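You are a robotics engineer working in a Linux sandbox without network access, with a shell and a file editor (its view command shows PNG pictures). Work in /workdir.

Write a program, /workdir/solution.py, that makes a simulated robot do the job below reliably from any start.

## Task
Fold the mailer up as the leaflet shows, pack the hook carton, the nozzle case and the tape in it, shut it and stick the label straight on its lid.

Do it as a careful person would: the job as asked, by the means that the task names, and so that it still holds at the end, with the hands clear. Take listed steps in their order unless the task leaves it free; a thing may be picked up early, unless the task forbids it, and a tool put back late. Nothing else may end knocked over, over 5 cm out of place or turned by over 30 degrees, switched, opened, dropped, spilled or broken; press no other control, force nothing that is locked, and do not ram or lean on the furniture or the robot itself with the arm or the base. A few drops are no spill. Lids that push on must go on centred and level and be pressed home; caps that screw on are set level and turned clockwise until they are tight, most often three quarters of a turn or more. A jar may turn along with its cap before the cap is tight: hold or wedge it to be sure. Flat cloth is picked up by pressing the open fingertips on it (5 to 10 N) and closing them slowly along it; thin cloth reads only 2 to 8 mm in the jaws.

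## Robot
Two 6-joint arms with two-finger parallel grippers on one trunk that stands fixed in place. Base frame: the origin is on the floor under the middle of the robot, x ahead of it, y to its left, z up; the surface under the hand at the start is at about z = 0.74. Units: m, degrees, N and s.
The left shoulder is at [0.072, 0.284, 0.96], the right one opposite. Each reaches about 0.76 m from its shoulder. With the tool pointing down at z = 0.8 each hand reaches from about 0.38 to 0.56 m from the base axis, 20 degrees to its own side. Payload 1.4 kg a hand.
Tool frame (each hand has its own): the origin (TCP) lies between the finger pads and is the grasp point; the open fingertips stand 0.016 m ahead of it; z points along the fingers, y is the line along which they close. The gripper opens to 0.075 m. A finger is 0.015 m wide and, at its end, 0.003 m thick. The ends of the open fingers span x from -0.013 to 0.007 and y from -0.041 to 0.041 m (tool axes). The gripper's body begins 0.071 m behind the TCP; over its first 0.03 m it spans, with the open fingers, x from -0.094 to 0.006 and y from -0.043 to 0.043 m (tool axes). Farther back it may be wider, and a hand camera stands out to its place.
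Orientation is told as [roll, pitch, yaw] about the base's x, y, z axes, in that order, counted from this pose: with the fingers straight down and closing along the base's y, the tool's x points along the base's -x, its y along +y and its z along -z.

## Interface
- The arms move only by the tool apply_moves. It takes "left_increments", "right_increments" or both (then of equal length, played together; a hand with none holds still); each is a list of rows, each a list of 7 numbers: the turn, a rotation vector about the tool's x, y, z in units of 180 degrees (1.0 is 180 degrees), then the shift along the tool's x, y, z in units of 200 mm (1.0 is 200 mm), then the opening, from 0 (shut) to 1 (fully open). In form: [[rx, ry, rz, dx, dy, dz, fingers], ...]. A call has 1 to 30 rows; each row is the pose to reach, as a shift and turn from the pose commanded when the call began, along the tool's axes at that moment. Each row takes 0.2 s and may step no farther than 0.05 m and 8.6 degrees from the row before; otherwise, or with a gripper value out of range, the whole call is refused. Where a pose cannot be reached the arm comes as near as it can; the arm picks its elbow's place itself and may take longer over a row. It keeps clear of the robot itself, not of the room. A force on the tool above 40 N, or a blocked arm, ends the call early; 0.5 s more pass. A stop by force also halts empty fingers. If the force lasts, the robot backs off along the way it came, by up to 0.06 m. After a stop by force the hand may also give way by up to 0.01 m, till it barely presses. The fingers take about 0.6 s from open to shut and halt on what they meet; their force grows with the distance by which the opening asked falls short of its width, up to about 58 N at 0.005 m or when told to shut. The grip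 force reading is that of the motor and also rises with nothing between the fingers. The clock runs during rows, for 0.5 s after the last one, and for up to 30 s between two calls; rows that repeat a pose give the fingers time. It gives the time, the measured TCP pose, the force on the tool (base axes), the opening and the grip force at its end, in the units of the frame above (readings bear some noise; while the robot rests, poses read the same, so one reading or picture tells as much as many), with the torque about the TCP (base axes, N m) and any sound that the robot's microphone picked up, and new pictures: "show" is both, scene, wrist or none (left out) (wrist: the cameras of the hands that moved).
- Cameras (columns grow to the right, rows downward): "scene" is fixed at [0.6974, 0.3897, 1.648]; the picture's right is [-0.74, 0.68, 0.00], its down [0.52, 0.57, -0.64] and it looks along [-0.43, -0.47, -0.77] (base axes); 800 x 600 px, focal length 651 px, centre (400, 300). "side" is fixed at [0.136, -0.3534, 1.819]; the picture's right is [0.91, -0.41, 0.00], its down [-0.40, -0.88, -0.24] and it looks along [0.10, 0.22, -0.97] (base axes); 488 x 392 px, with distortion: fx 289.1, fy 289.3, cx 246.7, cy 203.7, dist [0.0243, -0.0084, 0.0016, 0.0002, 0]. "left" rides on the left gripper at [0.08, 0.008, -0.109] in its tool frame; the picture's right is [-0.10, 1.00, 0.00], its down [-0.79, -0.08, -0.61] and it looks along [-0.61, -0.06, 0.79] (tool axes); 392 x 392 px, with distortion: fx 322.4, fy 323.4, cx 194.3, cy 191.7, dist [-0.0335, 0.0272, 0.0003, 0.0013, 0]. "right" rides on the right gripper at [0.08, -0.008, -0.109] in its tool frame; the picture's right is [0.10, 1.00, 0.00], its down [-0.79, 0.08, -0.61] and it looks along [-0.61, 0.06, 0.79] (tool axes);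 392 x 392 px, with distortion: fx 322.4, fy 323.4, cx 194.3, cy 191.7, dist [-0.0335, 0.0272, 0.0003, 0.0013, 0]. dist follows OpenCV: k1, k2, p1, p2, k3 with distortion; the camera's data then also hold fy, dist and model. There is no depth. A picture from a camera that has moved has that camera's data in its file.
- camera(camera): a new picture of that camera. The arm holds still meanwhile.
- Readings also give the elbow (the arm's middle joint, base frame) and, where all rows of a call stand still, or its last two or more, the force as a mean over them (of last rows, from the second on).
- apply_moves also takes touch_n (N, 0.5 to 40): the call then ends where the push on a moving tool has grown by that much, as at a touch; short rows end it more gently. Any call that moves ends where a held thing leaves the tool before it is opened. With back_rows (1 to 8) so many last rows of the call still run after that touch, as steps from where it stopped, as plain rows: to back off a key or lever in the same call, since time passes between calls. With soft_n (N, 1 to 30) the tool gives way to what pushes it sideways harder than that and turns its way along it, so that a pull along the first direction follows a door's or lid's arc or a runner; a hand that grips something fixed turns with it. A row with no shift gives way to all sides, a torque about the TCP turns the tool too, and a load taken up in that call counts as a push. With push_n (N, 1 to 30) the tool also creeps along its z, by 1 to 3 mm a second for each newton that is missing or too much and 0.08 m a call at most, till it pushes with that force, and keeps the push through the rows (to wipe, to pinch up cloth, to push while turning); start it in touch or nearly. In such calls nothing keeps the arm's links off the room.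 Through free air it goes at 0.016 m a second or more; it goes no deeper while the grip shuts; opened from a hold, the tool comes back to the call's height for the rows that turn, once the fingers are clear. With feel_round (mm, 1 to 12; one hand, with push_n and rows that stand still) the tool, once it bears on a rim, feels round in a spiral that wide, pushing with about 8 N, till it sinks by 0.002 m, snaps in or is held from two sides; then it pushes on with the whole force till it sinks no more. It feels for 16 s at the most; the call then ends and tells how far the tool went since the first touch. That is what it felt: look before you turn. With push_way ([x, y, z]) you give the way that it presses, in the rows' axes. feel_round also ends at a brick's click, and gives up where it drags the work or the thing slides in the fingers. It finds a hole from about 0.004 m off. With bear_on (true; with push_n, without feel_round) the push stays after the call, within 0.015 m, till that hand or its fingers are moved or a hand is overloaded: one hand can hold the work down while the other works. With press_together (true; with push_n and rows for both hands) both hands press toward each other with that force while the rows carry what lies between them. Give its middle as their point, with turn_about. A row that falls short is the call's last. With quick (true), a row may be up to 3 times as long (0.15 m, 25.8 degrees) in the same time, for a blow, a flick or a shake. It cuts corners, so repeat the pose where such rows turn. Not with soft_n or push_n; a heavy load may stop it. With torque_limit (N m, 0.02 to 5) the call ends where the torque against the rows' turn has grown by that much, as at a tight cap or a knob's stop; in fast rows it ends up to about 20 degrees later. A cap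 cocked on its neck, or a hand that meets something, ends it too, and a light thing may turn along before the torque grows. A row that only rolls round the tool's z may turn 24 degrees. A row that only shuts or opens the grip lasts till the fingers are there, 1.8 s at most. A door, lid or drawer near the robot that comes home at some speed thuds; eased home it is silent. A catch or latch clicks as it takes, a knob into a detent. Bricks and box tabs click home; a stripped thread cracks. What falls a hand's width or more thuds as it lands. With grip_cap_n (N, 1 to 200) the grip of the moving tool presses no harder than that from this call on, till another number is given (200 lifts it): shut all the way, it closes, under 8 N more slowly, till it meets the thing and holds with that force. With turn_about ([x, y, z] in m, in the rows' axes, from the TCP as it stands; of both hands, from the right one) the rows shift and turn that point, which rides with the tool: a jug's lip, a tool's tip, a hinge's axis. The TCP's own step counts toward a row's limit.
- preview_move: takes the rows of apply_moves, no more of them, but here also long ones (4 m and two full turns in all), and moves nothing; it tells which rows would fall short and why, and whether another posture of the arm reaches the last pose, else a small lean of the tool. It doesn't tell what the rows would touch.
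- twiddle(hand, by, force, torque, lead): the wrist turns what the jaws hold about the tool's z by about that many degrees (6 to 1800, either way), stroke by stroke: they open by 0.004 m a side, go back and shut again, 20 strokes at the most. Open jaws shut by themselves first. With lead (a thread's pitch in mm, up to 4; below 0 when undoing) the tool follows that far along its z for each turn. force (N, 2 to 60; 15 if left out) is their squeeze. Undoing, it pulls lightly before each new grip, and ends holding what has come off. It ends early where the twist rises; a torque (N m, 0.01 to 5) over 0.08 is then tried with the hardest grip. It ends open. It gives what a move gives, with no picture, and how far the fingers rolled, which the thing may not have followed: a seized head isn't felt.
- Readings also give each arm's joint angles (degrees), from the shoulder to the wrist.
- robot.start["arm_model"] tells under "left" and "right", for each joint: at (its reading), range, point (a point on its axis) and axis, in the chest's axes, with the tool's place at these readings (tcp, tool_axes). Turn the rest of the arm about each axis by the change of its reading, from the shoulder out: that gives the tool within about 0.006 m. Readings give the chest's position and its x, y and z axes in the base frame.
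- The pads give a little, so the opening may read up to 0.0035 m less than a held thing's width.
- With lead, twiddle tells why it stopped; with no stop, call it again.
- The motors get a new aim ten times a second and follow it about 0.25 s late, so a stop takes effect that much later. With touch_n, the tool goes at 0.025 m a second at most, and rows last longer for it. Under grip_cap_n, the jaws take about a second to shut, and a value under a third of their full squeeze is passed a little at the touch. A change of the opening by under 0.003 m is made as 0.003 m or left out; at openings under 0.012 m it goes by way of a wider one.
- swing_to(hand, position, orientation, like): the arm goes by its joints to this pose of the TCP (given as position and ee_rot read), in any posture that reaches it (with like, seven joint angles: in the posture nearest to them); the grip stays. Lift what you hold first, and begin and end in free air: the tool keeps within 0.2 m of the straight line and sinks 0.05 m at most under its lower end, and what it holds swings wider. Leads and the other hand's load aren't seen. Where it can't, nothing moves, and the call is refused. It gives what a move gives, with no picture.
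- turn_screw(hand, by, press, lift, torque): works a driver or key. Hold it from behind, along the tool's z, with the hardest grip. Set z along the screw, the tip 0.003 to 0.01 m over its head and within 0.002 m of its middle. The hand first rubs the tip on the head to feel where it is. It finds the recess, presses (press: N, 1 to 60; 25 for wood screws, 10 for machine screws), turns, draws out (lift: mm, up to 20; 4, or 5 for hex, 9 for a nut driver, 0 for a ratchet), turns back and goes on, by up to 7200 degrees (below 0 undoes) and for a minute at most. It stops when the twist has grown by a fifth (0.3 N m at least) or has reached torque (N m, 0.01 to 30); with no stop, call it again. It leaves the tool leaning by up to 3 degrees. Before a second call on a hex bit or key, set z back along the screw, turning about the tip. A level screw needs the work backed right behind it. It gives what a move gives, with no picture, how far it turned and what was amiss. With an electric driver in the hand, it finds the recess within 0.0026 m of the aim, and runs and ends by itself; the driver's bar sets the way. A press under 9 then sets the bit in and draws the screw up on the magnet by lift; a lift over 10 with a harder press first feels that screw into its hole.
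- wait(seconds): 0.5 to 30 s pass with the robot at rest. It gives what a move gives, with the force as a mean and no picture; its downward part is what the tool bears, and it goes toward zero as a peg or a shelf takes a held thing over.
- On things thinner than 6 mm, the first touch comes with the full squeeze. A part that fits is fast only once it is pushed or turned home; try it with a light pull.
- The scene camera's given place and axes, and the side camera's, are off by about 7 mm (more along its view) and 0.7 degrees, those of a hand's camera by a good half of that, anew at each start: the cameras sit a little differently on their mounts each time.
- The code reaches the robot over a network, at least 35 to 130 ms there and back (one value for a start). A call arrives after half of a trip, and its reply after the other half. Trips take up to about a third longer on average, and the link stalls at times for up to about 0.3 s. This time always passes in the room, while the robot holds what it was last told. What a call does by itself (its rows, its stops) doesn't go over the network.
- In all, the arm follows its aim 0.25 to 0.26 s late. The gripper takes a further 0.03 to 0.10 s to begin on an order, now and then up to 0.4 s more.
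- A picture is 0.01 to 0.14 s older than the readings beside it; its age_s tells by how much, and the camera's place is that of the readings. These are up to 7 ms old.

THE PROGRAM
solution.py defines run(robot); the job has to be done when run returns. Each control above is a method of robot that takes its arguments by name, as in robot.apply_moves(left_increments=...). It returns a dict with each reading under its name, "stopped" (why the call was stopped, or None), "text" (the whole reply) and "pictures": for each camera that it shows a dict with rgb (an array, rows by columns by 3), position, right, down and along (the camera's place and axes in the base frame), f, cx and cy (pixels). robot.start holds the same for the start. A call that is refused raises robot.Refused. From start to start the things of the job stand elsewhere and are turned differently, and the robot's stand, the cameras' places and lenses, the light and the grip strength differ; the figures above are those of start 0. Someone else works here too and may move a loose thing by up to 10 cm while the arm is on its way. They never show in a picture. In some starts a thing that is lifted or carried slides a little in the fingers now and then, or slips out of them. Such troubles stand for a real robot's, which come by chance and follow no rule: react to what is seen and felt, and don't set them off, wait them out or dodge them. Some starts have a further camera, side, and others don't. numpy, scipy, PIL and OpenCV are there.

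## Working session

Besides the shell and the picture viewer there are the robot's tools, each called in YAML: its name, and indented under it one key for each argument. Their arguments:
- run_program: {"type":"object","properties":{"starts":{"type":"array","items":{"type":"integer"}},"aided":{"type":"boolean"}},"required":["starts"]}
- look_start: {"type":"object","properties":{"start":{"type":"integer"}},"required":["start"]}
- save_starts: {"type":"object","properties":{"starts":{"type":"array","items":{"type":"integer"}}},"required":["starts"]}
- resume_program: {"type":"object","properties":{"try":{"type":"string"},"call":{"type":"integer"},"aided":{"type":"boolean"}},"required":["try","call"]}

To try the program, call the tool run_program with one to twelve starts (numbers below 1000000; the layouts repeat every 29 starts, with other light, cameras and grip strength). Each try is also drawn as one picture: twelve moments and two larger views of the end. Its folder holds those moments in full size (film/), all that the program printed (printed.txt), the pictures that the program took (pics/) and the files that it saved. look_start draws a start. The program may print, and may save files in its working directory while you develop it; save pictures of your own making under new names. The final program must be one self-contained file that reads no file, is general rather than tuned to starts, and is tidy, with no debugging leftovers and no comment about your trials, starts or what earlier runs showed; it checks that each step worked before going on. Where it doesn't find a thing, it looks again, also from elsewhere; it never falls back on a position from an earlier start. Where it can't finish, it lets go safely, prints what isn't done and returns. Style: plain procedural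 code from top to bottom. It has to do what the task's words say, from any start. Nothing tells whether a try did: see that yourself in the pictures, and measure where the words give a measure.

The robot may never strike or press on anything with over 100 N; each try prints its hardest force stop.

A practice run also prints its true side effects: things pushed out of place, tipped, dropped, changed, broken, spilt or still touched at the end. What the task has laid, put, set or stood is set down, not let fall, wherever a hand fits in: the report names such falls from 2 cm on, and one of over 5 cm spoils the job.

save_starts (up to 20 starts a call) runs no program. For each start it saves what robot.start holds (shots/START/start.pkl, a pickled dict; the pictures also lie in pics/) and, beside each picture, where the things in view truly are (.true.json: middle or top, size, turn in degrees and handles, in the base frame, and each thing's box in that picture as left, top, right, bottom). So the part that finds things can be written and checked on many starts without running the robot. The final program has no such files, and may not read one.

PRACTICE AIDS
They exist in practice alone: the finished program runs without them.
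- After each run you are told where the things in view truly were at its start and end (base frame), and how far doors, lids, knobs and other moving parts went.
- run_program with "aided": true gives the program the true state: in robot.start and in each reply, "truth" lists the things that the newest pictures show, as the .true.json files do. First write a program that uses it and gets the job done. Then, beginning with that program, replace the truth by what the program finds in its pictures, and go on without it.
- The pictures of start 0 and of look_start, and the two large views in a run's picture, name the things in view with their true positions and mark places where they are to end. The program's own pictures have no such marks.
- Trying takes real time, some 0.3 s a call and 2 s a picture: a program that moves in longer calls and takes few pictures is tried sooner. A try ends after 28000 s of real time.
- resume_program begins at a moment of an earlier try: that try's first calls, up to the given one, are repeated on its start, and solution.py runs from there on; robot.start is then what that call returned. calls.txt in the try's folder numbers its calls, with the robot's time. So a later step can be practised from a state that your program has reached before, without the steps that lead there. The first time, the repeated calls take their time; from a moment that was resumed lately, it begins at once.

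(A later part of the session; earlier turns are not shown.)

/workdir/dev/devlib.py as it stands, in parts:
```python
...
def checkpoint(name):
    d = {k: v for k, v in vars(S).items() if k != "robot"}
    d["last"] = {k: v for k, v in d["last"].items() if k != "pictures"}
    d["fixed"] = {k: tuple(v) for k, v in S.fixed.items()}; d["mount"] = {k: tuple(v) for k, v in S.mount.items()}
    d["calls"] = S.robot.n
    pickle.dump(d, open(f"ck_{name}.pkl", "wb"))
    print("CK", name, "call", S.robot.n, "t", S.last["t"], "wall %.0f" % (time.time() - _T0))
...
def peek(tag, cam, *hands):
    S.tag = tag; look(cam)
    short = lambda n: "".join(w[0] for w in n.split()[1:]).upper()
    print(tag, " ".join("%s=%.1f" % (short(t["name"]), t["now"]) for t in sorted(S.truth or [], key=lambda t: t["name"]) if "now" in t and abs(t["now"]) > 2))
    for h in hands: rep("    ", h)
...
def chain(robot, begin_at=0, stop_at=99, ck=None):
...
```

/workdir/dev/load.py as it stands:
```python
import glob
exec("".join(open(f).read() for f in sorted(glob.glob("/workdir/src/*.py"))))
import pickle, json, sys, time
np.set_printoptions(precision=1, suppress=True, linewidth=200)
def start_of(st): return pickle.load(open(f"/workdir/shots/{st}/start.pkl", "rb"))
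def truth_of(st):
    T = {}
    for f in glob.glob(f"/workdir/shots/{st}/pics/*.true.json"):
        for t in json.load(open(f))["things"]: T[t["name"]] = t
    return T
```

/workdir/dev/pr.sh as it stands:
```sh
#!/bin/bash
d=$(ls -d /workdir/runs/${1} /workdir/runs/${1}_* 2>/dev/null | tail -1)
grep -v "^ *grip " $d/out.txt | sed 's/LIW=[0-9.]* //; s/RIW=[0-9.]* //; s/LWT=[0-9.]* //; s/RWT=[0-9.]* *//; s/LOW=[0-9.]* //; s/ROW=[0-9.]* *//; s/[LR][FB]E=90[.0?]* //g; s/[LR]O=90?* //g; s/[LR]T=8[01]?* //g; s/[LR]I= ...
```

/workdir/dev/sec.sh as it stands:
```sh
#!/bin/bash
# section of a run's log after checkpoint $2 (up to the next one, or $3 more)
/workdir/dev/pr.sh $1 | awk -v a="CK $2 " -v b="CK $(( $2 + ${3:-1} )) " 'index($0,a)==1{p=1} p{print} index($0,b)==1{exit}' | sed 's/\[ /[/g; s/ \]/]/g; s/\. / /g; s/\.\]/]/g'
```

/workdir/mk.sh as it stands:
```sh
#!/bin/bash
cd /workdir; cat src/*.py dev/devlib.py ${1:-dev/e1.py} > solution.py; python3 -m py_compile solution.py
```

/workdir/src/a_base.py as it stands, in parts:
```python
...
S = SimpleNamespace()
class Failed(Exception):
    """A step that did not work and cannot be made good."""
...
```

run_program:
  starts: [30,33,41,37,39,50]
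  aided: true

```text
start 30: the program ran to its end; ended at 816 s after 617 calls; force stops 0; side effects: none; picture: runs/120_start30/film.png
truly, at the start (base frame, m): mailer middle [0.438, -0.13, 0.741], turned -101.0 degrees; hook carton middle [0.455, -0.489, 0.752], turned 142.0 degrees; mailer inside top [0.441, -0.13, 0.743], turned -101.0 degrees; nozzle case middle [0.508, -0.429, 0.752], turned 132.0 degrees; tape middle [0.562, -0.37, 0.752], turned -42.0 degrees; label middle [0.423, 0.315, 0.815], turned -117.0 degrees; mailer left front ear middle [0.377, -0.001, 0.741], turned to -0.0 degrees (shut 90.0, open 0.0); mailer front wall middle [0.353, -0.113, 0.741], turned to 0.0 degrees (shut 90.0, open 0.0); mailer left outer wall middle [0.462, -0.006, 0.741], turned to -0.0 degrees (shut 90.0, open 0.0); mailer left wall top middle [0.469, 0.029, 0.741], turned to 0.0 degrees (shut 90.0, open 0.0); mailer left inner wall middle [0.476, 0.064, 0.741], turned to 0.0 degrees (shut 90.0, open 0.0); mailer right front ear middle [0.332, -0.224, 0.741], turned to -0.0 degrees (shut 90.0, open 0.0); mailer left back ear middle [0.543, -0.035, 0.741], turned to 0.0 degrees (shut 90.0, open 0.0); mailer back wall middle [0.523, -0.147, 0.741], turned to -0.0 degrees (shut 90.0, open 0.0); label feeder middle [0.456, 0.298, 0.777], turned -117.0 degrees; mailer right outer wall middle [0.413, -0.253, 0.741], turned to -0.0 degrees (shut 90.0, open 0.0)
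truly, at the end (base frame, m): label middle [0.411, -0.12, 0.806], turned -98.0 degrees; mailer right wall top middle [0.397, -0.192, 0.807], turned to 81.0 degrees (shut 90.0, open 0.0); label feeder middle [0.457, 0.298, 0.777], turned -117.0 degrees; mailer right outer wall middle [0.397, -0.195, 0.774], turned to 89.6 degrees (shut 90.0, open 0.0); mailer right inner wall middle [0.398, -0.188, 0.776], turned to 98.3 degrees (shut 90.0, open 0.0); mailer right lid wing middle [0.4, -0.184, 0.78], turned to 89.1 degrees (shut 90.0, open 0.0); order tray middle [0.508, -0.429, 0.746], turned 138.0 degrees; mailer lid middle [0.409, -0.102, 0.804], turned to 91.4 degrees (shut 90.0, open 0.0); mailer front wall middle [0.355, -0.095, 0.774], turned to 89.3 degrees (shut 90.0, open 0.0); mailer back wall middle [0.462, -0.109, 0.774], turned to 91.1 degrees (shut 90.0, open 0.0); mailer left wall top middle [0.42, -0.013, 0.807], turned to 80.9 degrees (shut 90.0, open 0.0); mailer left lid wing middle [0.421, -0.021, 0.78], turned to 89.1 degrees (shut 90.0, open 0.0); mailer left outer wall middle [0.421, -0.01, 0.774], turned to 89.6 degrees (shut 90.0, open 0.0)
truly, parts that move: mailer left front ear turns from 90 (shut) to 0 (open) degrees: -0 at the start, -0 to 140.1 on the way, 89.5 at the end; mailer front wall turns from 90 (shut) to 0 (open) degrees: 0 at the start, 0 to 112.8 on the way, 89.3 at the end; mailer left outer wall turns from 90 (shut) to 0 (open) degrees: -0 at the start, -0 to 92.6 on the way, 89.6 at the end; mailer left wall top turns from 90 (shut) to 0 (open) degrees: 0 at the start, 0 to 99 on the way, 80.9 at the end; mailer left inner wall turns from 90 (shut) to 0 (open) degrees: 0 at the start, 0 to 107.1 on the way, 98.4 at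 the end; mailer right front ear turns from 90 (shut) to 0 (open) degrees: -0 at the start, -0 to 140.9 on the way, 89.5 at the end; mailer left back ear turns from 90 (shut) to 0 (open) degrees: 0 at the start, -1 to 135.8 on the way, 89.5 at the end; mailer back wall turns from 90 (shut) to 0 (open) degrees: -0 at the start, -0.1 to 139.3 on the way, 91.1 at the end
1 168; 2 277; 3 355; 4 424; 5 528; 6 573; 7 617;

start 33: the program ran to its end; ended at 840 s after 631 calls; force stops 0; side effects: none; picture: runs/120_start33/film.png
truly, at the start (base frame, m): mailer middle [0.266, -0.078, 0.741], turned -96.0 degrees; hook carton middle [0.383, -0.309, 0.752], turned -15.0 degrees; mailer inside top [0.27, -0.079, 0.743], turned -96.0 degrees; nozzle case middle [0.358, -0.385, 0.752], turned -25.0 degrees; tape middle [0.332, -0.46, 0.752], turned 161.0 degrees; label middle [0.286, 0.362, 0.815], turned -79.0 degrees; mailer left outer wall middle [0.279, 0.047, 0.741], turned to -0.0 degrees (shut 90.0, open 0.0); mailer right inner wall middle [0.247, -0.274, 0.741], turned to 0.0 degrees (shut 90.0, open 0.0); mailer left wall top middle [0.282, 0.083, 0.741], turned to 0.0 degrees (shut 90.0, open 0.0); mailer left back ear middle [0.362, 0.027, 0.741], turned to 0.0 degrees (shut 90.0, open 0.0); mailer right wall top middle [0.25, -0.239, 0.741], turned to 0.0 degrees (shut 90.0, open 0.0); mailer left front ear middle [0.193, 0.043, 0.741], turned to -0.0 degrees (shut 90.0, open 0.0); order tray middle [0.358, -0.385, 0.746], turned -19.0 degrees; mailer right back ear middle [0.34, -0.2, 0.741], turned to 0.0 degrees (shut 90.0, open 0.0); mailer back wall middle [0.352, -0.087, 0.741], turned to -0.0 degrees (shut 90.0, open 0.0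); mailer front wall middle [0.18, -0.07, 0.741], turned to 0.0 degrees (shut 90.0, open 0.0)
truly, at the end (base frame, m): label middle [0.423, -0.012, 0.806], turned -98.0 degrees; label feeder middle [0.323, 0.369, 0.777], turned -79.0 degrees; order tray middle [0.358, -0.385, 0.746], turned -19.0 degrees; mailer right wall top middle [0.402, -0.099, 0.806], turned to 92.5 degrees (shut 90.0, open 0.0); mailer right outer wall middle [0.402, -0.103, 0.774], turned to 89.6 degrees (shut 90.0, open 0.0); mailer right inner wall middle [0.403, -0.096, 0.774], turned to 86.9 degrees (shut 90.0, open 0.0); mailer left wall top middle [0.436, 0.078, 0.807], turned to 80.9 degrees (shut 90.0, open 0.0); mailer left outer wall middle [0.437, 0.081, 0.774], turned to 89.6 degrees (shut 90.0, open 0.0); mailer left lid wing middle [0.436, 0.07, 0.78], turned to 89.1 degrees (shut 90.0, open 0.0); mailer lid middle [0.42, -0.011, 0.804], turned to 91.4 degrees (shut 90.0, open 0.0); mailer front wall middle [0.366, 0.0, 0.774], turned to 89.3 degrees (shut 90.0, open 0.0); mailer back wall middle [0.472, -0.021, 0.774], turned to 91.1 degrees (shut 90.0, open 0.0)
truly, parts that move: mailer left outer wall turns from 90 (shut) to 0 (open) degrees: -0 at the start, -0 to 90.4 on the way, 89.6 at the end; mailer right inner wall turns from 90 (shut) to 0 (open) degrees: 0 at the start, -0.1 to 108.1 on the way, 86.9 at the end; mailer left wall top turns from 90 (shut) to 0 (open) degrees: 0 at the start, 0 to 98.1 on the way, 80.9 at the end; mailer left back ear turns from 90 (shut) to 0 (open) degrees: 0 at the start, -0.1 to 138.4 on the way, 89.5 at the end; mailer right wall top turns from 90 (shut) to 0 (open) degrees: 0 at the start, -0.1 to 99 on the way, 92.5 at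 the end; mailer left front ear turns from 90 (shut) to 0 (open) degrees: -0 at the start, -0 to 141.2 on the way, 89.5 at the end; mailer right back ear turns from 90 (shut) to 0 (open) degrees: 0 at the start, -14.1 to 136.7 on the way, 89.5 at the end; mailer back wall turns from 90 (shut) to 0 (open) degrees: -0 at the start, -0 to 139.5 on the way, 91.1 at the end
1 182; 2 294; 3 375; 4 444; 5 548; 6 593; 7 631;

start 41: the program ran to its end; ended at 872 s after 649 calls; force stops 0; side effects: none; picture: runs/120_start41/film.png
truly, at the start (base frame, m): mailer middle [0.263, -0.085, 0.741], turned -113.0 degrees; hook carton middle [0.274, -0.362, 0.752], turned -14.0 degrees; mailer inside top [0.267, -0.086, 0.743], turned -113.0 degrees; nozzle case middle [0.249, -0.437, 0.752], turned -24.0 degrees; tape middle [0.224, -0.513, 0.752], turned 162.0 degrees; label middle [0.334, 0.301, 0.815], turned -65.0 degrees; label feeder middle [0.368, 0.316, 0.777], turned -65.0 degrees; mailer right inner wall middle [0.185, -0.265, 0.741], turned to 0.0 degrees (shut 90.0, open 0.0); mailer right back ear middle [0.296, -0.223, 0.741], turned to 0.0 degrees (shut 90.0, open 0.0); mailer right wall top middle [0.199, -0.233, 0.741], turned to 0.0 degrees (shut 90.0, open 0.0); mailer right outer wall middle [0.213, -0.2, 0.741], turned to -0.0 degrees (shut 90.0, open 0.0); mailer right lid wing middle [0.378, -0.25, 0.741], turned to 0.0 degrees (shut 90.0, open 0.0); order tray middle [0.249, -0.437, 0.746], turned -18.0 degrees; mailer right front ear middle [0.14, -0.155, 0.741], turned to -0.0 degrees (shut 90.0, open 0.0); mailer back wall middle [0.343, -0.119, 0.741], turned to -0.0 degrees (shut 90.0, open 0.0); mailer left inner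 wall middle [0.342, 0.096, 0.741], turned to 0.0 degrees (shut 90.0, open 0.0)
truly, at the end (base frame, m): label middle [0.411, -0.084, 0.806], turned -98.0 degrees; label feeder middle [0.368, 0.316, 0.777], turned -65.0 degrees; order tray middle [0.249, -0.437, 0.746], turned -19.0 degrees; mailer right wall top middle [0.397, -0.155, 0.807], turned to 81.6 degrees (shut 90.0, open 0.0); mailer right outer wall middle [0.396, -0.158, 0.774], turned to 89.6 degrees (shut 90.0, open 0.0); mailer right inner wall middle [0.397, -0.151, 0.776], turned to 97.7 degrees (shut 90.0, open 0.0); mailer right lid wing middle [0.399, -0.148, 0.78], turned to 89.1 degrees (shut 90.0, open 0.0); mailer lid middle [0.409, -0.066, 0.804], turned to 91.5 degrees (shut 90.0, open 0.0); mailer front wall middle [0.355, -0.058, 0.774], turned to 89.3 degrees (shut 90.0, open 0.0); mailer back wall middle [0.462, -0.073, 0.774], turned to 91.1 degrees (shut 90.0, open 0.0); mailer left wall top middle [0.421, 0.023, 0.807], turned to 80.6 degrees (shut 90.0, open 0.0); mailer left outer wall middle [0.422, 0.027, 0.774], turned to 89.6 degrees (shut 90.0, open 0.0); mailer left lid wing middle [0.422, 0.016, 0.78], turned to 89.1 degrees (shut 90.0, open 0.0)
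truly, parts that move: mailer right inner wall turns from 90 (shut) to 0 (open) degrees: 0 at the start, -0.1 to 111.6 on the way, 97.7 at the end; mailer right back ear turns from 90 (shut) to 0 (open) degrees: 0 at the start, -12 to 137.2 on the way, 89.5 at the end; mailer right wall top turns from 90 (shut) to 0 (open) degrees: 0 at the start, -0.1 to 98.8 on the way, 81.6 at the end; mailer right outer wall turns from 90 (shut) to 0 (open) degrees: -0 at the start, -0 to 90.6 on the way, 89.6 at the end; mailer right lid wing turns from 90 (shut) to 0 (open) degrees: 0 at the start, -31.3 to 157.6 on the way, 89.1 at the end; mailer right front ear turns from 90 (shut) to 0 (open) degrees: -0 at the start, -0 to 140.3 on the way, 89.5 at the end; mailer back wall turns from 90 (shut) to 0 (open) degrees: -0 at the start, -0 to 140.2 on the way, 91.1 at the end; mailer left inner wall turns from 90 (shut) to 0 (open) degrees: 0 at the start, 0 to 110.7 on the way, 98.7 at the end
1 181; 2 292; 3 370; 4 452; 5 556; 6 601; 7 649;

start 37: the program ran to its end; ended at 540 s after 418 calls; force stops 5, the hardest at 53 N; side effects: order box left front ear is still touched; order box right side is still touched; order box right inner is still touched; order box left roll is still touched; order box left inner is still touched; picture: runs/120_start37/film.png
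truly, at the start (base frame, m): mailer middle [0.373, -0.129, 0.741], turned -108.0 degrees; hook carton middle [0.551, -0.491, 0.752], turned -124.0 degrees; mailer inside top [0.377, -0.13, 0.743], turned -108.0 degrees; nozzle case middle [0.487, -0.443, 0.752], turned -134.0 degrees; tape middle [0.424, -0.394, 0.752], turned 52.0 degrees; label middle [0.407, 0.303, 0.815], turned -76.0 degrees; mailer left front ear middle [0.326, 0.005, 0.741], turned to -0.0 degrees (shut 90.0, open 0.0); mailer front wall middle [0.291, -0.103, 0.741], turned to 0.0 degrees (shut 90.0, open 0.0); mailer left outer wall middle [0.411, -0.009, 0.741], turned to -0.0 degrees (shut 90.0, open 0.0); mailer left wall top middle [0.422, 0.026, 0.741], turned to 0.0 degrees (shut 90.0, open 0.0); mailer left inner wall middle [0.432, 0.059, 0.741], turned to 0.0 degrees (shut 90.0, open 0.0); mailer right front ear middle [0.257, -0.212, 0.741], turned to -0.0 degrees (shut 90.0, open 0.0); mailer left back ear middle [0.488, -0.046, 0.741], turned to 0.0 degrees (shut 90.0, open 0.0); mailer back wall middle [0.455, -0.155, 0.741], turned to -0.0 degrees (shut 90.0, open 0.0); mailer right outer wall middle [0.335, -0.249, 0.741], turned to -0.0 degrees (shut 90.0, open 0.0); mailer right wall top middle [0.324, -0.283, 0.741], turned to 0.0 degrees (shut 90.0, open 0.0)
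truly, at the end (base frame, m): mailer middle [0.398, -0.101, 0.744], turned -91.0 degrees; hook carton middle [0.551, -0.491, 0.752], turned -124.0 degrees; mailer inside top [0.402, -0.101, 0.745], turned -91.0 degrees; nozzle case middle [0.487, -0.443, 0.752], turned -134.0 degrees; tape middle [0.424, -0.394, 0.752], turned 52.0 degrees; label middle [0.407, 0.303, 0.815], turned -76.0 degrees; mailer right inner wall middle [0.396, -0.187, 0.779], turned to 98.9 degrees (shut 90.0, open 0.0); mailer right outer wall middle [0.396, -0.194, 0.778], turned to 89.6 degrees (shut 90.0, open 0.0); mailer left inner wall middle [0.4, 0.011, 0.808], turned to -56.7 degrees (shut 90.0, open 0.0); mailer right front ear middle [0.361, -0.189, 0.78], turned to 89.6 degrees (shut 90.0, open 0.0); mailer right wall top middle [0.396, -0.19, 0.811], turned to 81.5 degrees (shut 90.0, open 0.0); mailer left wall top middle [0.401, 0.037, 0.785], turned to 147.5 degrees (shut 90.0, open 0.0); mailer left front ear middle [0.365, -0.004, 0.775], turned to 77.4 degrees (shut 90.0, open 0.0); mailer right back ear middle [0.427, -0.191, 0.778], turned to 89.5 degrees (shut 90.0, open 0.0); mailer left outer wall middle [0.4, 0.016, 0.764], turned to 44.1 degrees (shut 90.0, open 0.0); mailer left back ear middle [0.432, -0.008, 0.774], turned to 83.1 degrees (shut 90.0, open 0.0)
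truly, parts that move: mailer left front ear turns from 90 (shut) to 0 (open) degrees: -0 at the start, -0 to 141 on the way, 77.4 at the end; mailer front wall turns from 90 (shut) to 0 (open) degrees: 0 at the start, 0 to 114.4 on the way, 88.6 at the end; mailer left outer wall turns from 90 (shut) to 0 (open) degrees: -0 at the start, -0 to 93.2 on the way, 44.1 at the end; mailer left wall top turns from 90 (shut) to 0 (open) degrees: 0 at the start, 0 to 150 on the way, 147.5 at the end; mailer left inner wall turns from 90 (shut) to 0 (open) degrees: 0 at the start, -59.7 to 12.7 on the way, -56.7 at the end; mailer right front ear turns from 90 (shut) to 0 (open) degrees: -0 at the start, -0 to 140.2 on the way, 89.6 at the end; mailer left back ear turns from 90 (shut) to 0 (open) degrees: 0 at the start, 0 to 137 on the way, 83.1 at the end; mailer back wall turns from 90 (shut) to 0 (open) degrees: -0 at the start, -0.1 to 139 on the way, 87.3 at the end
1 239; 2 351; FAILED the left side wall does not lock

start 39: the program ran to its end; ended at 487 s after 371 calls; force stops 1, the hardest at 41 N; side effects: order box left front ear is still touched; order box right side is still touched; order box right inner is still touched; order box left inner is still touched; picture: runs/120_start39/film.png
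truly, at the start (base frame, m): mailer middle [0.43, -0.177, 0.741], turned -101.0 degrees; hook carton middle [0.544, -0.429, 0.752], turned 69.0 degrees; mailer inside top [0.433, -0.178, 0.743], turned -101.0 degrees; nozzle case middle [0.616, -0.463, 0.752], turned 59.0 degrees; tape middle [0.688, -0.497, 0.752], turned -115.0 degrees; label middle [0.461, 0.259, 0.815], turned -101.0 degrees; mailer left front ear middle [0.369, -0.049, 0.741], turned to -0.0 degrees (shut 90.0, open 0.0); mailer right inner wall middle [0.391, -0.37, 0.741], turned to 0.0 degrees (shut 90.0, open 0.0); mailer right wall top middle [0.398, -0.336, 0.741], turned to 0.0 degrees (shut 90.0, open 0.0); mailer right front ear middle [0.324, -0.272, 0.741], turned to -0.0 degrees (shut 90.0, open 0.0); mailer right outer wall middle [0.405, -0.301, 0.741], turned to -0.0 degrees (shut 90.0, open 0.0); mailer front wall middle [0.345, -0.16, 0.741], turned to 0.0 degrees (shut 90.0, open 0.0); mailer left outer wall middle [0.455, -0.054, 0.741], turned to -0.0 degrees (shut 90.0, open 0.0); mailer left wall top middle [0.462, -0.019, 0.741], turned to 0.0 degrees (shut 90.0, open 0.0); mailer left inner wall middle [0.469, 0.016, 0.741], turned to 0.0 degrees (shut 90.0, open 0.0); mailer right back ear middle [0.49, -0.306, 0.741], turned to 0.0 degrees (shut 90.0, open 0.0)
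truly, at the end (base frame, m): mailer middle [0.395, -0.139, 0.742], turned -91.0 degrees; hook carton middle [0.544, -0.429, 0.752], turned 69.0 degrees; mailer inside top [0.399, -0.139, 0.744], turned -91.0 degrees; nozzle case middle [0.616, -0.463, 0.752], turned 59.0 degrees; tape middle [0.688, -0.497, 0.752], turned -115.0 degrees; label middle [0.461, 0.259, 0.815], turned -101.0 degrees; mailer right outer wall middle [0.394, -0.233, 0.774], turned to 90.3 degrees (shut 90.0, open 0.0); mailer right inner wall middle [0.394, -0.226, 0.775], turned to 97.1 degrees (shut 90.0, open 0.0); mailer left front ear middle [0.366, -0.05, 0.775], turned to 91.7 degrees (shut 90.0, open 0.0); mailer right front ear middle [0.364, -0.229, 0.773], turned to 89.8 degrees (shut 90.0, open 0.0); mailer left inner wall middle [0.396, -0.017, 0.757], turned to 0.7 degrees (shut 90.0, open 0.0); mailer right wall top middle [0.394, -0.229, 0.807], turned to 83.3 degrees (shut 90.0, open 0.0); mailer right back ear middle [0.425, -0.23, 0.773], turned to 89.8 degrees (shut 90.0, open 0.0); mailer left outer wall middle [0.396, -0.013, 0.742], turned to -2.2 degrees (shut 90.0, open 0.0); mailer left back ear middle [0.427, -0.051, 0.775], turned to 91.8 degrees (shut 90.0, open 0.0); mailer left wall top middle [0.397, 0.016, 0.743], turned to 158.2 degrees (shut 90.0, open 0.0)
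truly, parts that move: mailer left front ear turns from 90 (shut) to 0 (open) degrees: -0 at the start, -0 to 142.6 on the way, 91.7 at the end; mailer right inner wall turns from 90 (shut) to 0 (open) degrees: 0 at the start, -0.1 to 103.9 on the way, 97.1 at the end; mailer right wall top turns from 90 (shut) to 0 (open) degrees: 0 at the start, 0 to 98.8 on the way, 83.3 at the end; mailer right front ear turns from 90 (shut) to 0 (open) degrees: -0 at the start, -0 to 141.6 on the way, 89.8 at the end; mailer right outer wall turns from 90 (shut) to 0 (open) degrees: -0 at the start, -0 to 92.1 on the way, 90.3 at the end; mailer front wall turns from 90 (shut) to 0 (open) degrees: 0 at the start, 0 to 113.3 on the way, 87.9 at the end; mailer left outer wall turns from 90 (shut) to 0 (open) degrees: -0 at the start, -4.9 to 92.5 on the way, -2.2 at the end; mailer left wall top turns from 90 (shut) to 0 (open) degrees: 0 at the start, 0 to 161.7 on the way, 158.2 at the end
1 192; 2 303; FAILED the left side wall does not lock

start 50: the program ran to its end; ended at 430 s after 324 calls; force stops 1, the hardest at 68 N; side effects: order box right side is still touched; order box right inner is still touched; order box left inner is still touched; picture: runs/120_start50/film.png
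truly, at the start (base frame, m): mailer middle [0.261, -0.103, 0.741], turned -90.0 degrees; hook carton middle [0.291, -0.421, 0.752], turned 118.0 degrees; mailer inside top [0.265, -0.103, 0.743], turned -90.0 degrees; nozzle case middle [0.364, -0.388, 0.752], turned 108.0 degrees; tape middle [0.437, -0.355, 0.752], turned -66.0 degrees; label middle [0.33, 0.307, 0.815], turned -122.0 degrees; mailer left outer wall middle [0.26, 0.023, 0.741], turned to -0.0 degrees (shut 90.0, open 0.0); mailer left back ear middle [0.345, 0.011, 0.741], turned to 0.0 degrees (shut 90.0, open 0.0); mailer left wall top middle [0.26, 0.058, 0.741], turned to 0.0 degrees (shut 90.0, open 0.0); mailer back wall middle [0.348, -0.103, 0.741], turned to -0.0 degrees (shut 90.0, open 0.0); mailer left front ear middle [0.175, 0.01, 0.741], turned to -0.0 degrees (shut 90.0, open 0.0); mailer front wall middle [0.175, -0.104, 0.741], turned to 0.0 degrees (shut 90.0, open 0.0); mailer left inner wall middle [0.26, 0.094, 0.741], turned to 0.0 degrees (shut 90.0, open 0.0); mailer right inner wall middle [0.262, -0.301, 0.741], turned to 0.0 degrees (shut 90.0, open 0.0); mailer right wall top middle [0.262, -0.265, 0.741], turned to 0.0 degrees (shut 90.0, open 0.0); mailer right outer wall middle [0.262, -0.229, 0.741], turned to -0.0 degrees (shut 90.0, open 0.0)
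truly, at the end (base frame, m): mailer middle [0.394, -0.12, 0.741], turned -91.0 degrees; hook carton middle [0.291, -0.421, 0.752], turned 118.0 degrees; mailer inside top [0.398, -0.12, 0.743], turned -91.0 degrees; nozzle case middle [0.364, -0.388, 0.752], turned 108.0 degrees; tape middle [0.437, -0.355, 0.752], turned -66.0 degrees; label middle [0.33, 0.307, 0.815], turned -122.0 degrees; mailer right outer wall middle [0.392, -0.213, 0.774], turned to 89.9 degrees (shut 90.0, open 0.0); mailer right inner wall middle [0.392, -0.207, 0.776], turned to 99.4 degrees (shut 90.0, open 0.0); mailer left front ear middle [0.366, -0.033, 0.772], turned to 99.2 degrees (shut 90.0, open 0.0); mailer right front ear middle [0.362, -0.209, 0.772], turned to 89.5 degrees (shut 90.0, open 0.0); mailer right back ear middle [0.422, -0.211, 0.773], turned to 89.5 degrees (shut 90.0, open 0.0); mailer right wall top middle [0.392, -0.21, 0.807], turned to 81.0 degrees (shut 90.0, open 0.0); mailer left inner wall middle [0.397, 0.002, 0.754], turned to 5.4 degrees (shut 90.0, open 0.0); mailer left back ear middle [0.427, -0.034, 0.773], turned to 98.9 degrees (shut 90.0, open 0.0); mailer left outer wall middle [0.397, 0.006, 0.741], turned to -0.0 degrees (shut 90.0, open 0.0); mailer left wall top middle [0.398, 0.035, 0.743], turned to 157.1 degrees (shut 90.0, open 0.0)
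truly, parts that move: mailer left outer wall turns from 90 (shut) to 0 (open) degrees: -0 at the start, -7.8 to 92 on the way, -0 at the end; mailer left back ear turns from 90 (shut) to 0 (open) degrees: 0 at the start, -1.4 to 135.4 on the way, 98.9 at the end; mailer left wall top turns from 90 (shut) to 0 (open) degrees: 0 at the start, 0 to 161.3 on the way, 157.1 at the end; mailer back wall turns from 90 (shut) to 0 (open) degrees: -0 at the start, -0.1 to 138.7 on the way, 89.3 at the end; mailer left front ear turns from 90 (shut) to 0 (open) degrees: -0 at the start, -1.4 to 141.5 on the way, 99.2 at the end; mailer front wall turns from 90 (shut) to 0 (open) degrees: 0 at the start, 0 to 115.6 on the way, 88.5 at the end; mailer left inner wall turns from 90 (shut) to 0 (open) degrees: 0 at the start, -12.3 to 13 on the way, 5.4 at the end; mailer right inner wall turns from 90 (shut) to 0 (open) degrees: 0 at the start, -0.1 to 110.5 on the way, 99.4 at the end
1 148; 2 257; FAILED the left side wall does not lock
```

```bash
cd /workdir; for s in 37 39 50 30 33 41; do echo "== $s"; dev/sec.sh 120_start$s 2 | grep -v "^slid\|^CK\|^SHORT" | sed 's/moved .* sh [0-9.]*//; s/rot \[[^]]*\]//' | cut -c1-110 | awk '/lock_sides:9/{p=1} p||/lean r/' | head -6; done
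```

```text
== 37
lean r tip [-0 -91.5 17.1] lag [33.2 10.6 21.4]  F [2.6 0.4 13.7] op 8.6 
lock_sides:9 c405 t517 (396 -101 -0)  front=86/89 LBE=83 LO=30
squeezed l tip [-12.3 117 35.1] lag [-4.3 27 11.1]  F [-9.3 1 33.7] op 40.9 
STOP stopped in row 2 (left hand): the force on the tool passed its limit a
squeezed l tip [-10.2 118.6 43.3] lag [-0 -0 -0]  F [-4.6 -0.4 16.3] op 38.0 stopped in row 2 (left hand): the
STOP stopped in row 5 (left hand): the force on the tool passed its limit a
== 39
lean r tip [-0.2 -90.4 17.1] lag [51.6 11.5 28.7]  F [2.7 -0.4 17.1] op 8.6 
lock_sides:9 c358 t464 (394 -144 -1)  front=86/88 LFE=87 LO=31
squeezed l tip [-11.3 118 33.9] lag [-3.3 28 9.9]  F [-6.2 0.8 25.6] op 33.0 
squeezed l tip [-10.3 121.4 29.3] lag [-10.3 31.4 11.3]  F [-9.8 -2.4 32.9] op 27.7 
squeezed l tip [-10.4 110.3 23.7] lag [1.6 20.3 3.7]  F [0.3 -1.9 12.4] op 31.2 
squeezed l tip [-7.8 110.4 22.7] lag [-7.8 20.4 6.7]  F [-8.4 1.2 19.4] op 29.7 
== 50
lean r tip [3.7 -90.3 18.3] lag [36.7 10.1 22.3]  F [-2.9 -0.5 19.4] op 8.6 
lock_sides:9 c311 t408 (396 -117 -1)  front=86/88 LFE=86
STOP stopped in row 14 (left hand): the force on the tool passed its limit 
squeezed l tip [-1.7 116.9 29.2] lag [6.3 26.9 5.2]  F [-1.7 -2.1 12.6] op 26.4 
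squeezed l tip [-2.5 102.9 25.6] lag [-2.5 12.9 7.6]  F [-10.3 -0.6 22.1] op 26.1 
squeezed l tip [-1.8 98.3 27.5] lag [10.2 8.3 7.5]  F [0 -1.2 14.7] op 22.5 
== 30
lean r tip [1.8 -89.8 17.1] lag [36.8 11.3 22.6]  F [1.8 -0.5 15.3] op 8.5 
lock_sides:9 c331 t423 (401 -109 -0)  LO=28 LT=9
squeezed l tip [-5.9 89.3 24.9] lag [2.1 -0.7 0.9]  F [1.4 -3 3.8] op 8.5 
SOUND heard: click, click
lock_sides:15 c354 t456 (391 -11 -0)  
== 33
lean r tip [2.5 -92.9 17.2] lag [39.5 18.4 24.7]  F [1.2 -0.1 16.1] op 8.6 
lock_sides:9 c351 t451 (399 -30 1)  LFE=86 LBE=83 LT=14
squeezed l tip [-5.6 89.9 24.7] lag [2.4 -0.1 0.7]  F [-1.7 2.6 0.6] op 8.5 
SOUND heard: click, click
lock_sides:15 c374 t484 (397 -12 -1)  
== 41
lean r tip [1.1 -91.9 17.9] lag [37 10.7 23.5]  F [-1.1 3.2 17.2] op 8.6 
lock_sides:9 c346 t446 (397 -107 -0)  LFE=88 LBE=89 LO=27
squeezed l tip [-6.3 89.6 26.4] lag [1.7 -0.4 2.4]  F [1.6 -2.6 5] op 8.3 
SOUND heard: click, click
lock_sides:15 c369 t479 (395 -12 1)  
```

```bash
cd /workdir; ls runs/120_start39 runs/120_start39/film; python3 dev/show.py 120_start39 | tr ')' '\n' | tail -8; tail -22 runs/120_start39/calls.txt | cut -c1-200
```

```text
runs/120_start39:
calls.txt
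ck_0.pkl
ck_1.pkl
ck_2.pkl
film
film.png
log.pkl
out.txt
pics
printed.txt
solution.py

runs/120_start39/film:
00_0s.png
01_32s.png
02_71s.png
03_110s.png
04_136s.png
05_188s.png
06_262s.png
07_323s.png
08_362s.png
09_404s.png
10_434s.png
11_487s.png
, (99, 'lock_sides:5', 'side'
, (100, 'lock_sides:5', 'left'
, (101, 'lock_sides:5', 'right'
, (102, 'lock_sides:9', 'scene'
, (103, 'lock_sides:9', 'side'
, (104, 'lock_sides:9', 'left'
, (105, 'lock_sides:9', 'right'
]
350 457.1 s apply_moves
351 457.9 s apply_moves
352 459.3 s apply_moves
353 460.5 s apply_moves
354 463.5 s apply_moves
355 463.6 s camera
356 463.7 s camera
357 463.8 s camera
358 463.9 s camera
359 467.8 s apply_moves
360 471.6 s apply_moves
361 472.6 s apply_moves
362 474.0 s apply_moves
363 475.4 s apply_moves
364 476.8 s apply_moves
365 478.1 s apply_moves
366 479.5 s apply_moves
367 481.0 s apply_moves
368 482.4 s apply_moves
369 483.7 s apply_moves
370 485.1 s apply_moves
371 486.6 s apply_moves
```

```bash
cd /workdir; cat > dev/e5.py <<'EOF'
_roll0 = roll_side
_trace0 = trace
def trace(hand, way, pose=None, **options):
    if getattr(S, "slow", False):
        for i, w in enumerate(way):
            r = _trace0(hand, [w], pose, **options); peek("w %s" % np.round(w[0]), "scene", hand)
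        return r
    return _trace0(hand, way, pose, **options)
def roll_side(hand):
    if hand == "left":
        checkpoint("roll"); S.slow = True
        global pinches_card
        def pinches_card(h): raise Failed("stop")
    _roll0(hand)
def run(robot):
    chain(robot, 2, 3, "/workdir/runs/120_start39/ck_2.pkl")
EOF
./mk.sh dev/e5.py
```

```text
(no output)
```

resume_program:
  try: "120_start39"
  call: 303
  aided: true

```text
start 39: the program ran to its end; ended at 485 s after 86 calls; force stops 0; side effects: order box right side is still touched; order box right inner is still touched; order box left side is still touched; order box left inner is still touched; picture: runs/121_start39/film.png
truly, at the start (base frame, m): mailer middle [0.43, -0.177, 0.741], turned -101.0 degrees; hook carton middle [0.544, -0.429, 0.752], turned 69.0 degrees; mailer inside top [0.433, -0.178, 0.743], turned -101.0 degrees; nozzle case middle [0.616, -0.463, 0.752], turned 59.0 degrees; tape middle [0.688, -0.497, 0.752], turned -115.0 degrees; label middle [0.461, 0.259, 0.815], turned -101.0 degrees; mailer left front ear middle [0.369, -0.049, 0.741], turned to -0.0 degrees (shut 90.0, open 0.0); mailer right inner wall middle [0.391, -0.37, 0.741], turned to 0.0 degrees (shut 90.0, open 0.0); mailer right wall top middle [0.398, -0.336, 0.741], turned to 0.0 degrees (shut 90.0, open 0.0); mailer right front ear middle [0.324, -0.272, 0.741], turned to -0.0 degrees (shut 90.0, open 0.0); mailer right outer wall middle [0.405, -0.301, 0.741], turned to -0.0 degrees (shut 90.0, open 0.0); mailer front wall middle [0.345, -0.16, 0.741], turned to 0.0 degrees (shut 90.0, open 0.0); mailer left outer wall middle [0.455, -0.054, 0.741], turned to -0.0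 degrees (shut 90.0, open 0.0); mailer left wall top middle [0.462, -0.019, 0.741], turned to 0.0 degrees (shut 90.0, open 0.0); mailer left inner wall middle [0.469, 0.016, 0.741], turned to 0.0 degrees (shut 90.0, open 0.0); mailer right back ear middle [0.49, -0.306, 0.741], turned to 0.0 degrees (shut 90.0, open 0.0)
truly, at the end (base frame, m): mailer middle [0.397, -0.138, 0.741], turned -89.0 degrees; hook carton middle [0.544, -0.429, 0.752], turned 69.0 degrees; mailer inside top [0.401, -0.138, 0.743], turned -89.0 degrees; nozzle case middle [0.616, -0.463, 0.752], turned 59.0 degrees; tape middle [0.688, -0.497, 0.752], turned -115.0 degrees; label middle [0.461, 0.259, 0.815], turned -101.0 degrees; mailer right outer wall middle [0.399, -0.232, 0.774], turned to 89.8 degrees (shut 90.0, open 0.0); mailer right inner wall middle [0.398, -0.225, 0.775], turned to 95.6 degrees (shut 90.0, open 0.0); mailer left inner wall middle [0.396, -0.051, 0.777], turned to 107.2 degrees (shut 90.0, open 0.0); mailer left outer wall middle [0.396, -0.045, 0.774], turned to 89.9 degrees (shut 90.0, open 0.0); mailer left front ear middle [0.364, -0.049, 0.774], turned to 89.5 degrees (shut 90.0, open 0.0); mailer right front ear middle [0.367, -0.229, 0.774], turned to 89.5 degrees (shut 90.0, open 0.0); mailer left wall top middle [0.396, -0.048, 0.808], turned to 73.0 degrees (shut 90.0, open 0.0); mailer right wall top middle [0.399, -0.228, 0.807], turned to 84.9 degrees (shut 90.0, open 0.0); mailer right back ear middle [0.43, -0.228, 0.774], turned to 89.5 degrees (shut 90.0, open 0.0); mailer left back ear middle [0.428, -0.048, 0.774], turned to 89.5 degrees (shut 90.0, open 0.0)
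truly, parts that move: mailer left front ear turns from 90 (shut) to 0 (open) degrees: -0 at the start, -0 to 142.6 on the way, 89.5 at the end; mailer right inner wall turns from 90 (shut) to 0 (open) degrees: 0 at the start, -0.1 to 104.7 on the way, 95.6 at the end; mailer right wall top turns from 90 (shut) to 0 (open) degrees: 0 at the start, 0 to 98.9 on the way, 84.9 at the end; mailer right front ear turns from 90 (shut) to 0 (open) degrees: -0 at the start, -0 to 141.6 on the way, 89.5 at the end; mailer right outer wall turns from 90 (shut) to 0 (open) degrees: -0 at the start, -0 to 92.1 on the way, 89.8 at the end; mailer front wall turns from 90 (shut) to 0 (open) degrees: 0 at the start, 0 to 113.3 on the way, 88.7 at the end; mailer left outer wall turns from 90 (shut) to 0 (open) degrees: -0 at the start, -0 to 92.5 on the way, 89.9 at the end; mailer left wall top turns from 90 (shut) to 0 (open) degrees: 0 at the start, 0 to 99.2 on the way, 73 at the end
FAILED stop
```

```bash
cd /workdir; dev/pr.sh 121_start39 | awk '/lock_sides:9/{p=1} p' | sed 's/rot \[[^]]*\]//'; python3 dev/show.py 121_start39 "range(-14,-2)" 330 4
```

```text
lock_sides:9 c359 t464 (396 -143 0) moved 1 0 0 err [-1.2 -1. -0.4] tilt 0.2 sh 0.96 front=86/89 LO=32
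CK roll call 359 t 464.4 wall 1017
w [-10 240 110] BW=87.3 FW=88.7 RBE=89.5 RFE=89.5 RLW=-15.1 
 l tip [-10.7 240.6 109.3] lag [-0.7 0.6 -0.7]  F [ 0.2 -0. 0.9] op 0.0 
w [-10. 240. 33.] BW=87.3 FW=88.7 RBE=89.5 RFE=89.5 RLW=-15.1 
 l tip [ -8.8 238.7 36.3] lag [ 1.2 -1.3 3.7]  F [-2.7 -0.3 7. ] op 0.0 
w [-10. 208. 31.] BW=87.3 FW=88.7 RBE=89.5 RFE=89.5 
 l tip [-11.8 208.2 30.5] lag [-1.8 0.4 -0.2]  F [-1.2 0.7 3.1] op 0.0 
w [-10. 199. 53.] BW=87.3 FW=88.7 RBE=89.5 RFE=89.5 
 l tip [-11.3 198.9 52.2] lag [-1.3 0.3 -1. ]  F [ 2.1 -0.8 -2.8] op 0.0 
w [-10. 169. 89.] FW=88.7 RBE=89.5 RFE=89.5 
 l tip [-10.8 170.1 87.7] lag [-0.8 0.9 -1.1]  F [-0.6 0.7 -2.7] op 0.0 
w [-10. 120. 112.] LFE=88.0 RBE=89.5 RFE=89.5 
 l tip [-10.7 121.3 110. ] lag [-0.7 0.9 -2.1]  F [-1.8 0.4 -1.4] op 0.0 
w [-10. 69. 109.] RBE=89.5 RFE=89.5 
 l tip [-10.2 74.2 107.2] lag [-0.2 5. -1.8]  F [-2.7 4.9 0.6] op 0.0 
w [-10. 55. 95.] RBE=89.5 RFE=89.5 
 l tip [-9.8 60.1 94.4] lag [ 0.2 5.5 -0.8]  F [-2.9 6. 1.4] op 0.0 
w [-10. 47. 77.] RBE=89.5 RFE=89.5 
 l tip [-8.5 54.4 78.4] lag [1.5 2.3 1.5]  F [-3.8 6. 2.1] op 9.9 
w [-10 42 72] LBE=89.3 LFE=89.4 RBE=89.5 RFE=89.5 
 l tip [-8.9 74.5 72.2] lag [ 1.1 -2.5 0.2]  F [ 1.9 -3.2 0.7] op 69.5 
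w [-10 43 58] LBE=89.4 LFE=89.4 RBE=89.5 RFE=89.5 
 l tip [-9. 74.6 60.9] lag [ 1. -2.4 2.9]  F [-0.7 -0.1 2.5] op 69.5 
w [-10 49 43] LBE=89.2 LFE=89.2 RBE=89.5 RFE=89.5 
 l tip [-8.6 74.9 46. ] lag [ 1.4 -2.1 3. ]  F [-1.8 1.5 3.5] op 56.5 
w [-8 59 31] LBE=89.5 LFE=89.5 RBE=89.5 RFE=89.5 
 l tip [-6.3 76.6 34.4] lag [ 1.7 -3.4 3.4]  F [ 1. -2.6 2.3] op 41.6 
w [-8 73 22] LBE=89.8 LFE=89.8 RBE=89.5 RFE=89.5 
 l tip [-6. 83.7 26. ] lag [ 2. -2.3 4. ]  F [ 0.6 -1.8 4.5] op 25.7 
w [-8 90 24] LBE=89.5 LFE=89.5 RBE=89.5 RFE=89.5 
 l tip [-7.8 89.6 27.3] lag [ 0.2 -0.4 3.3]  F [ 3.7 -3.7 4.4] op 8.6 
squeezed l tip [-7.8 89.6 27.3] lag [ 0.2 -0.4 3.3]  F [ 3.7 -3.7 4.4] op 8.6 
FAILED stop
```

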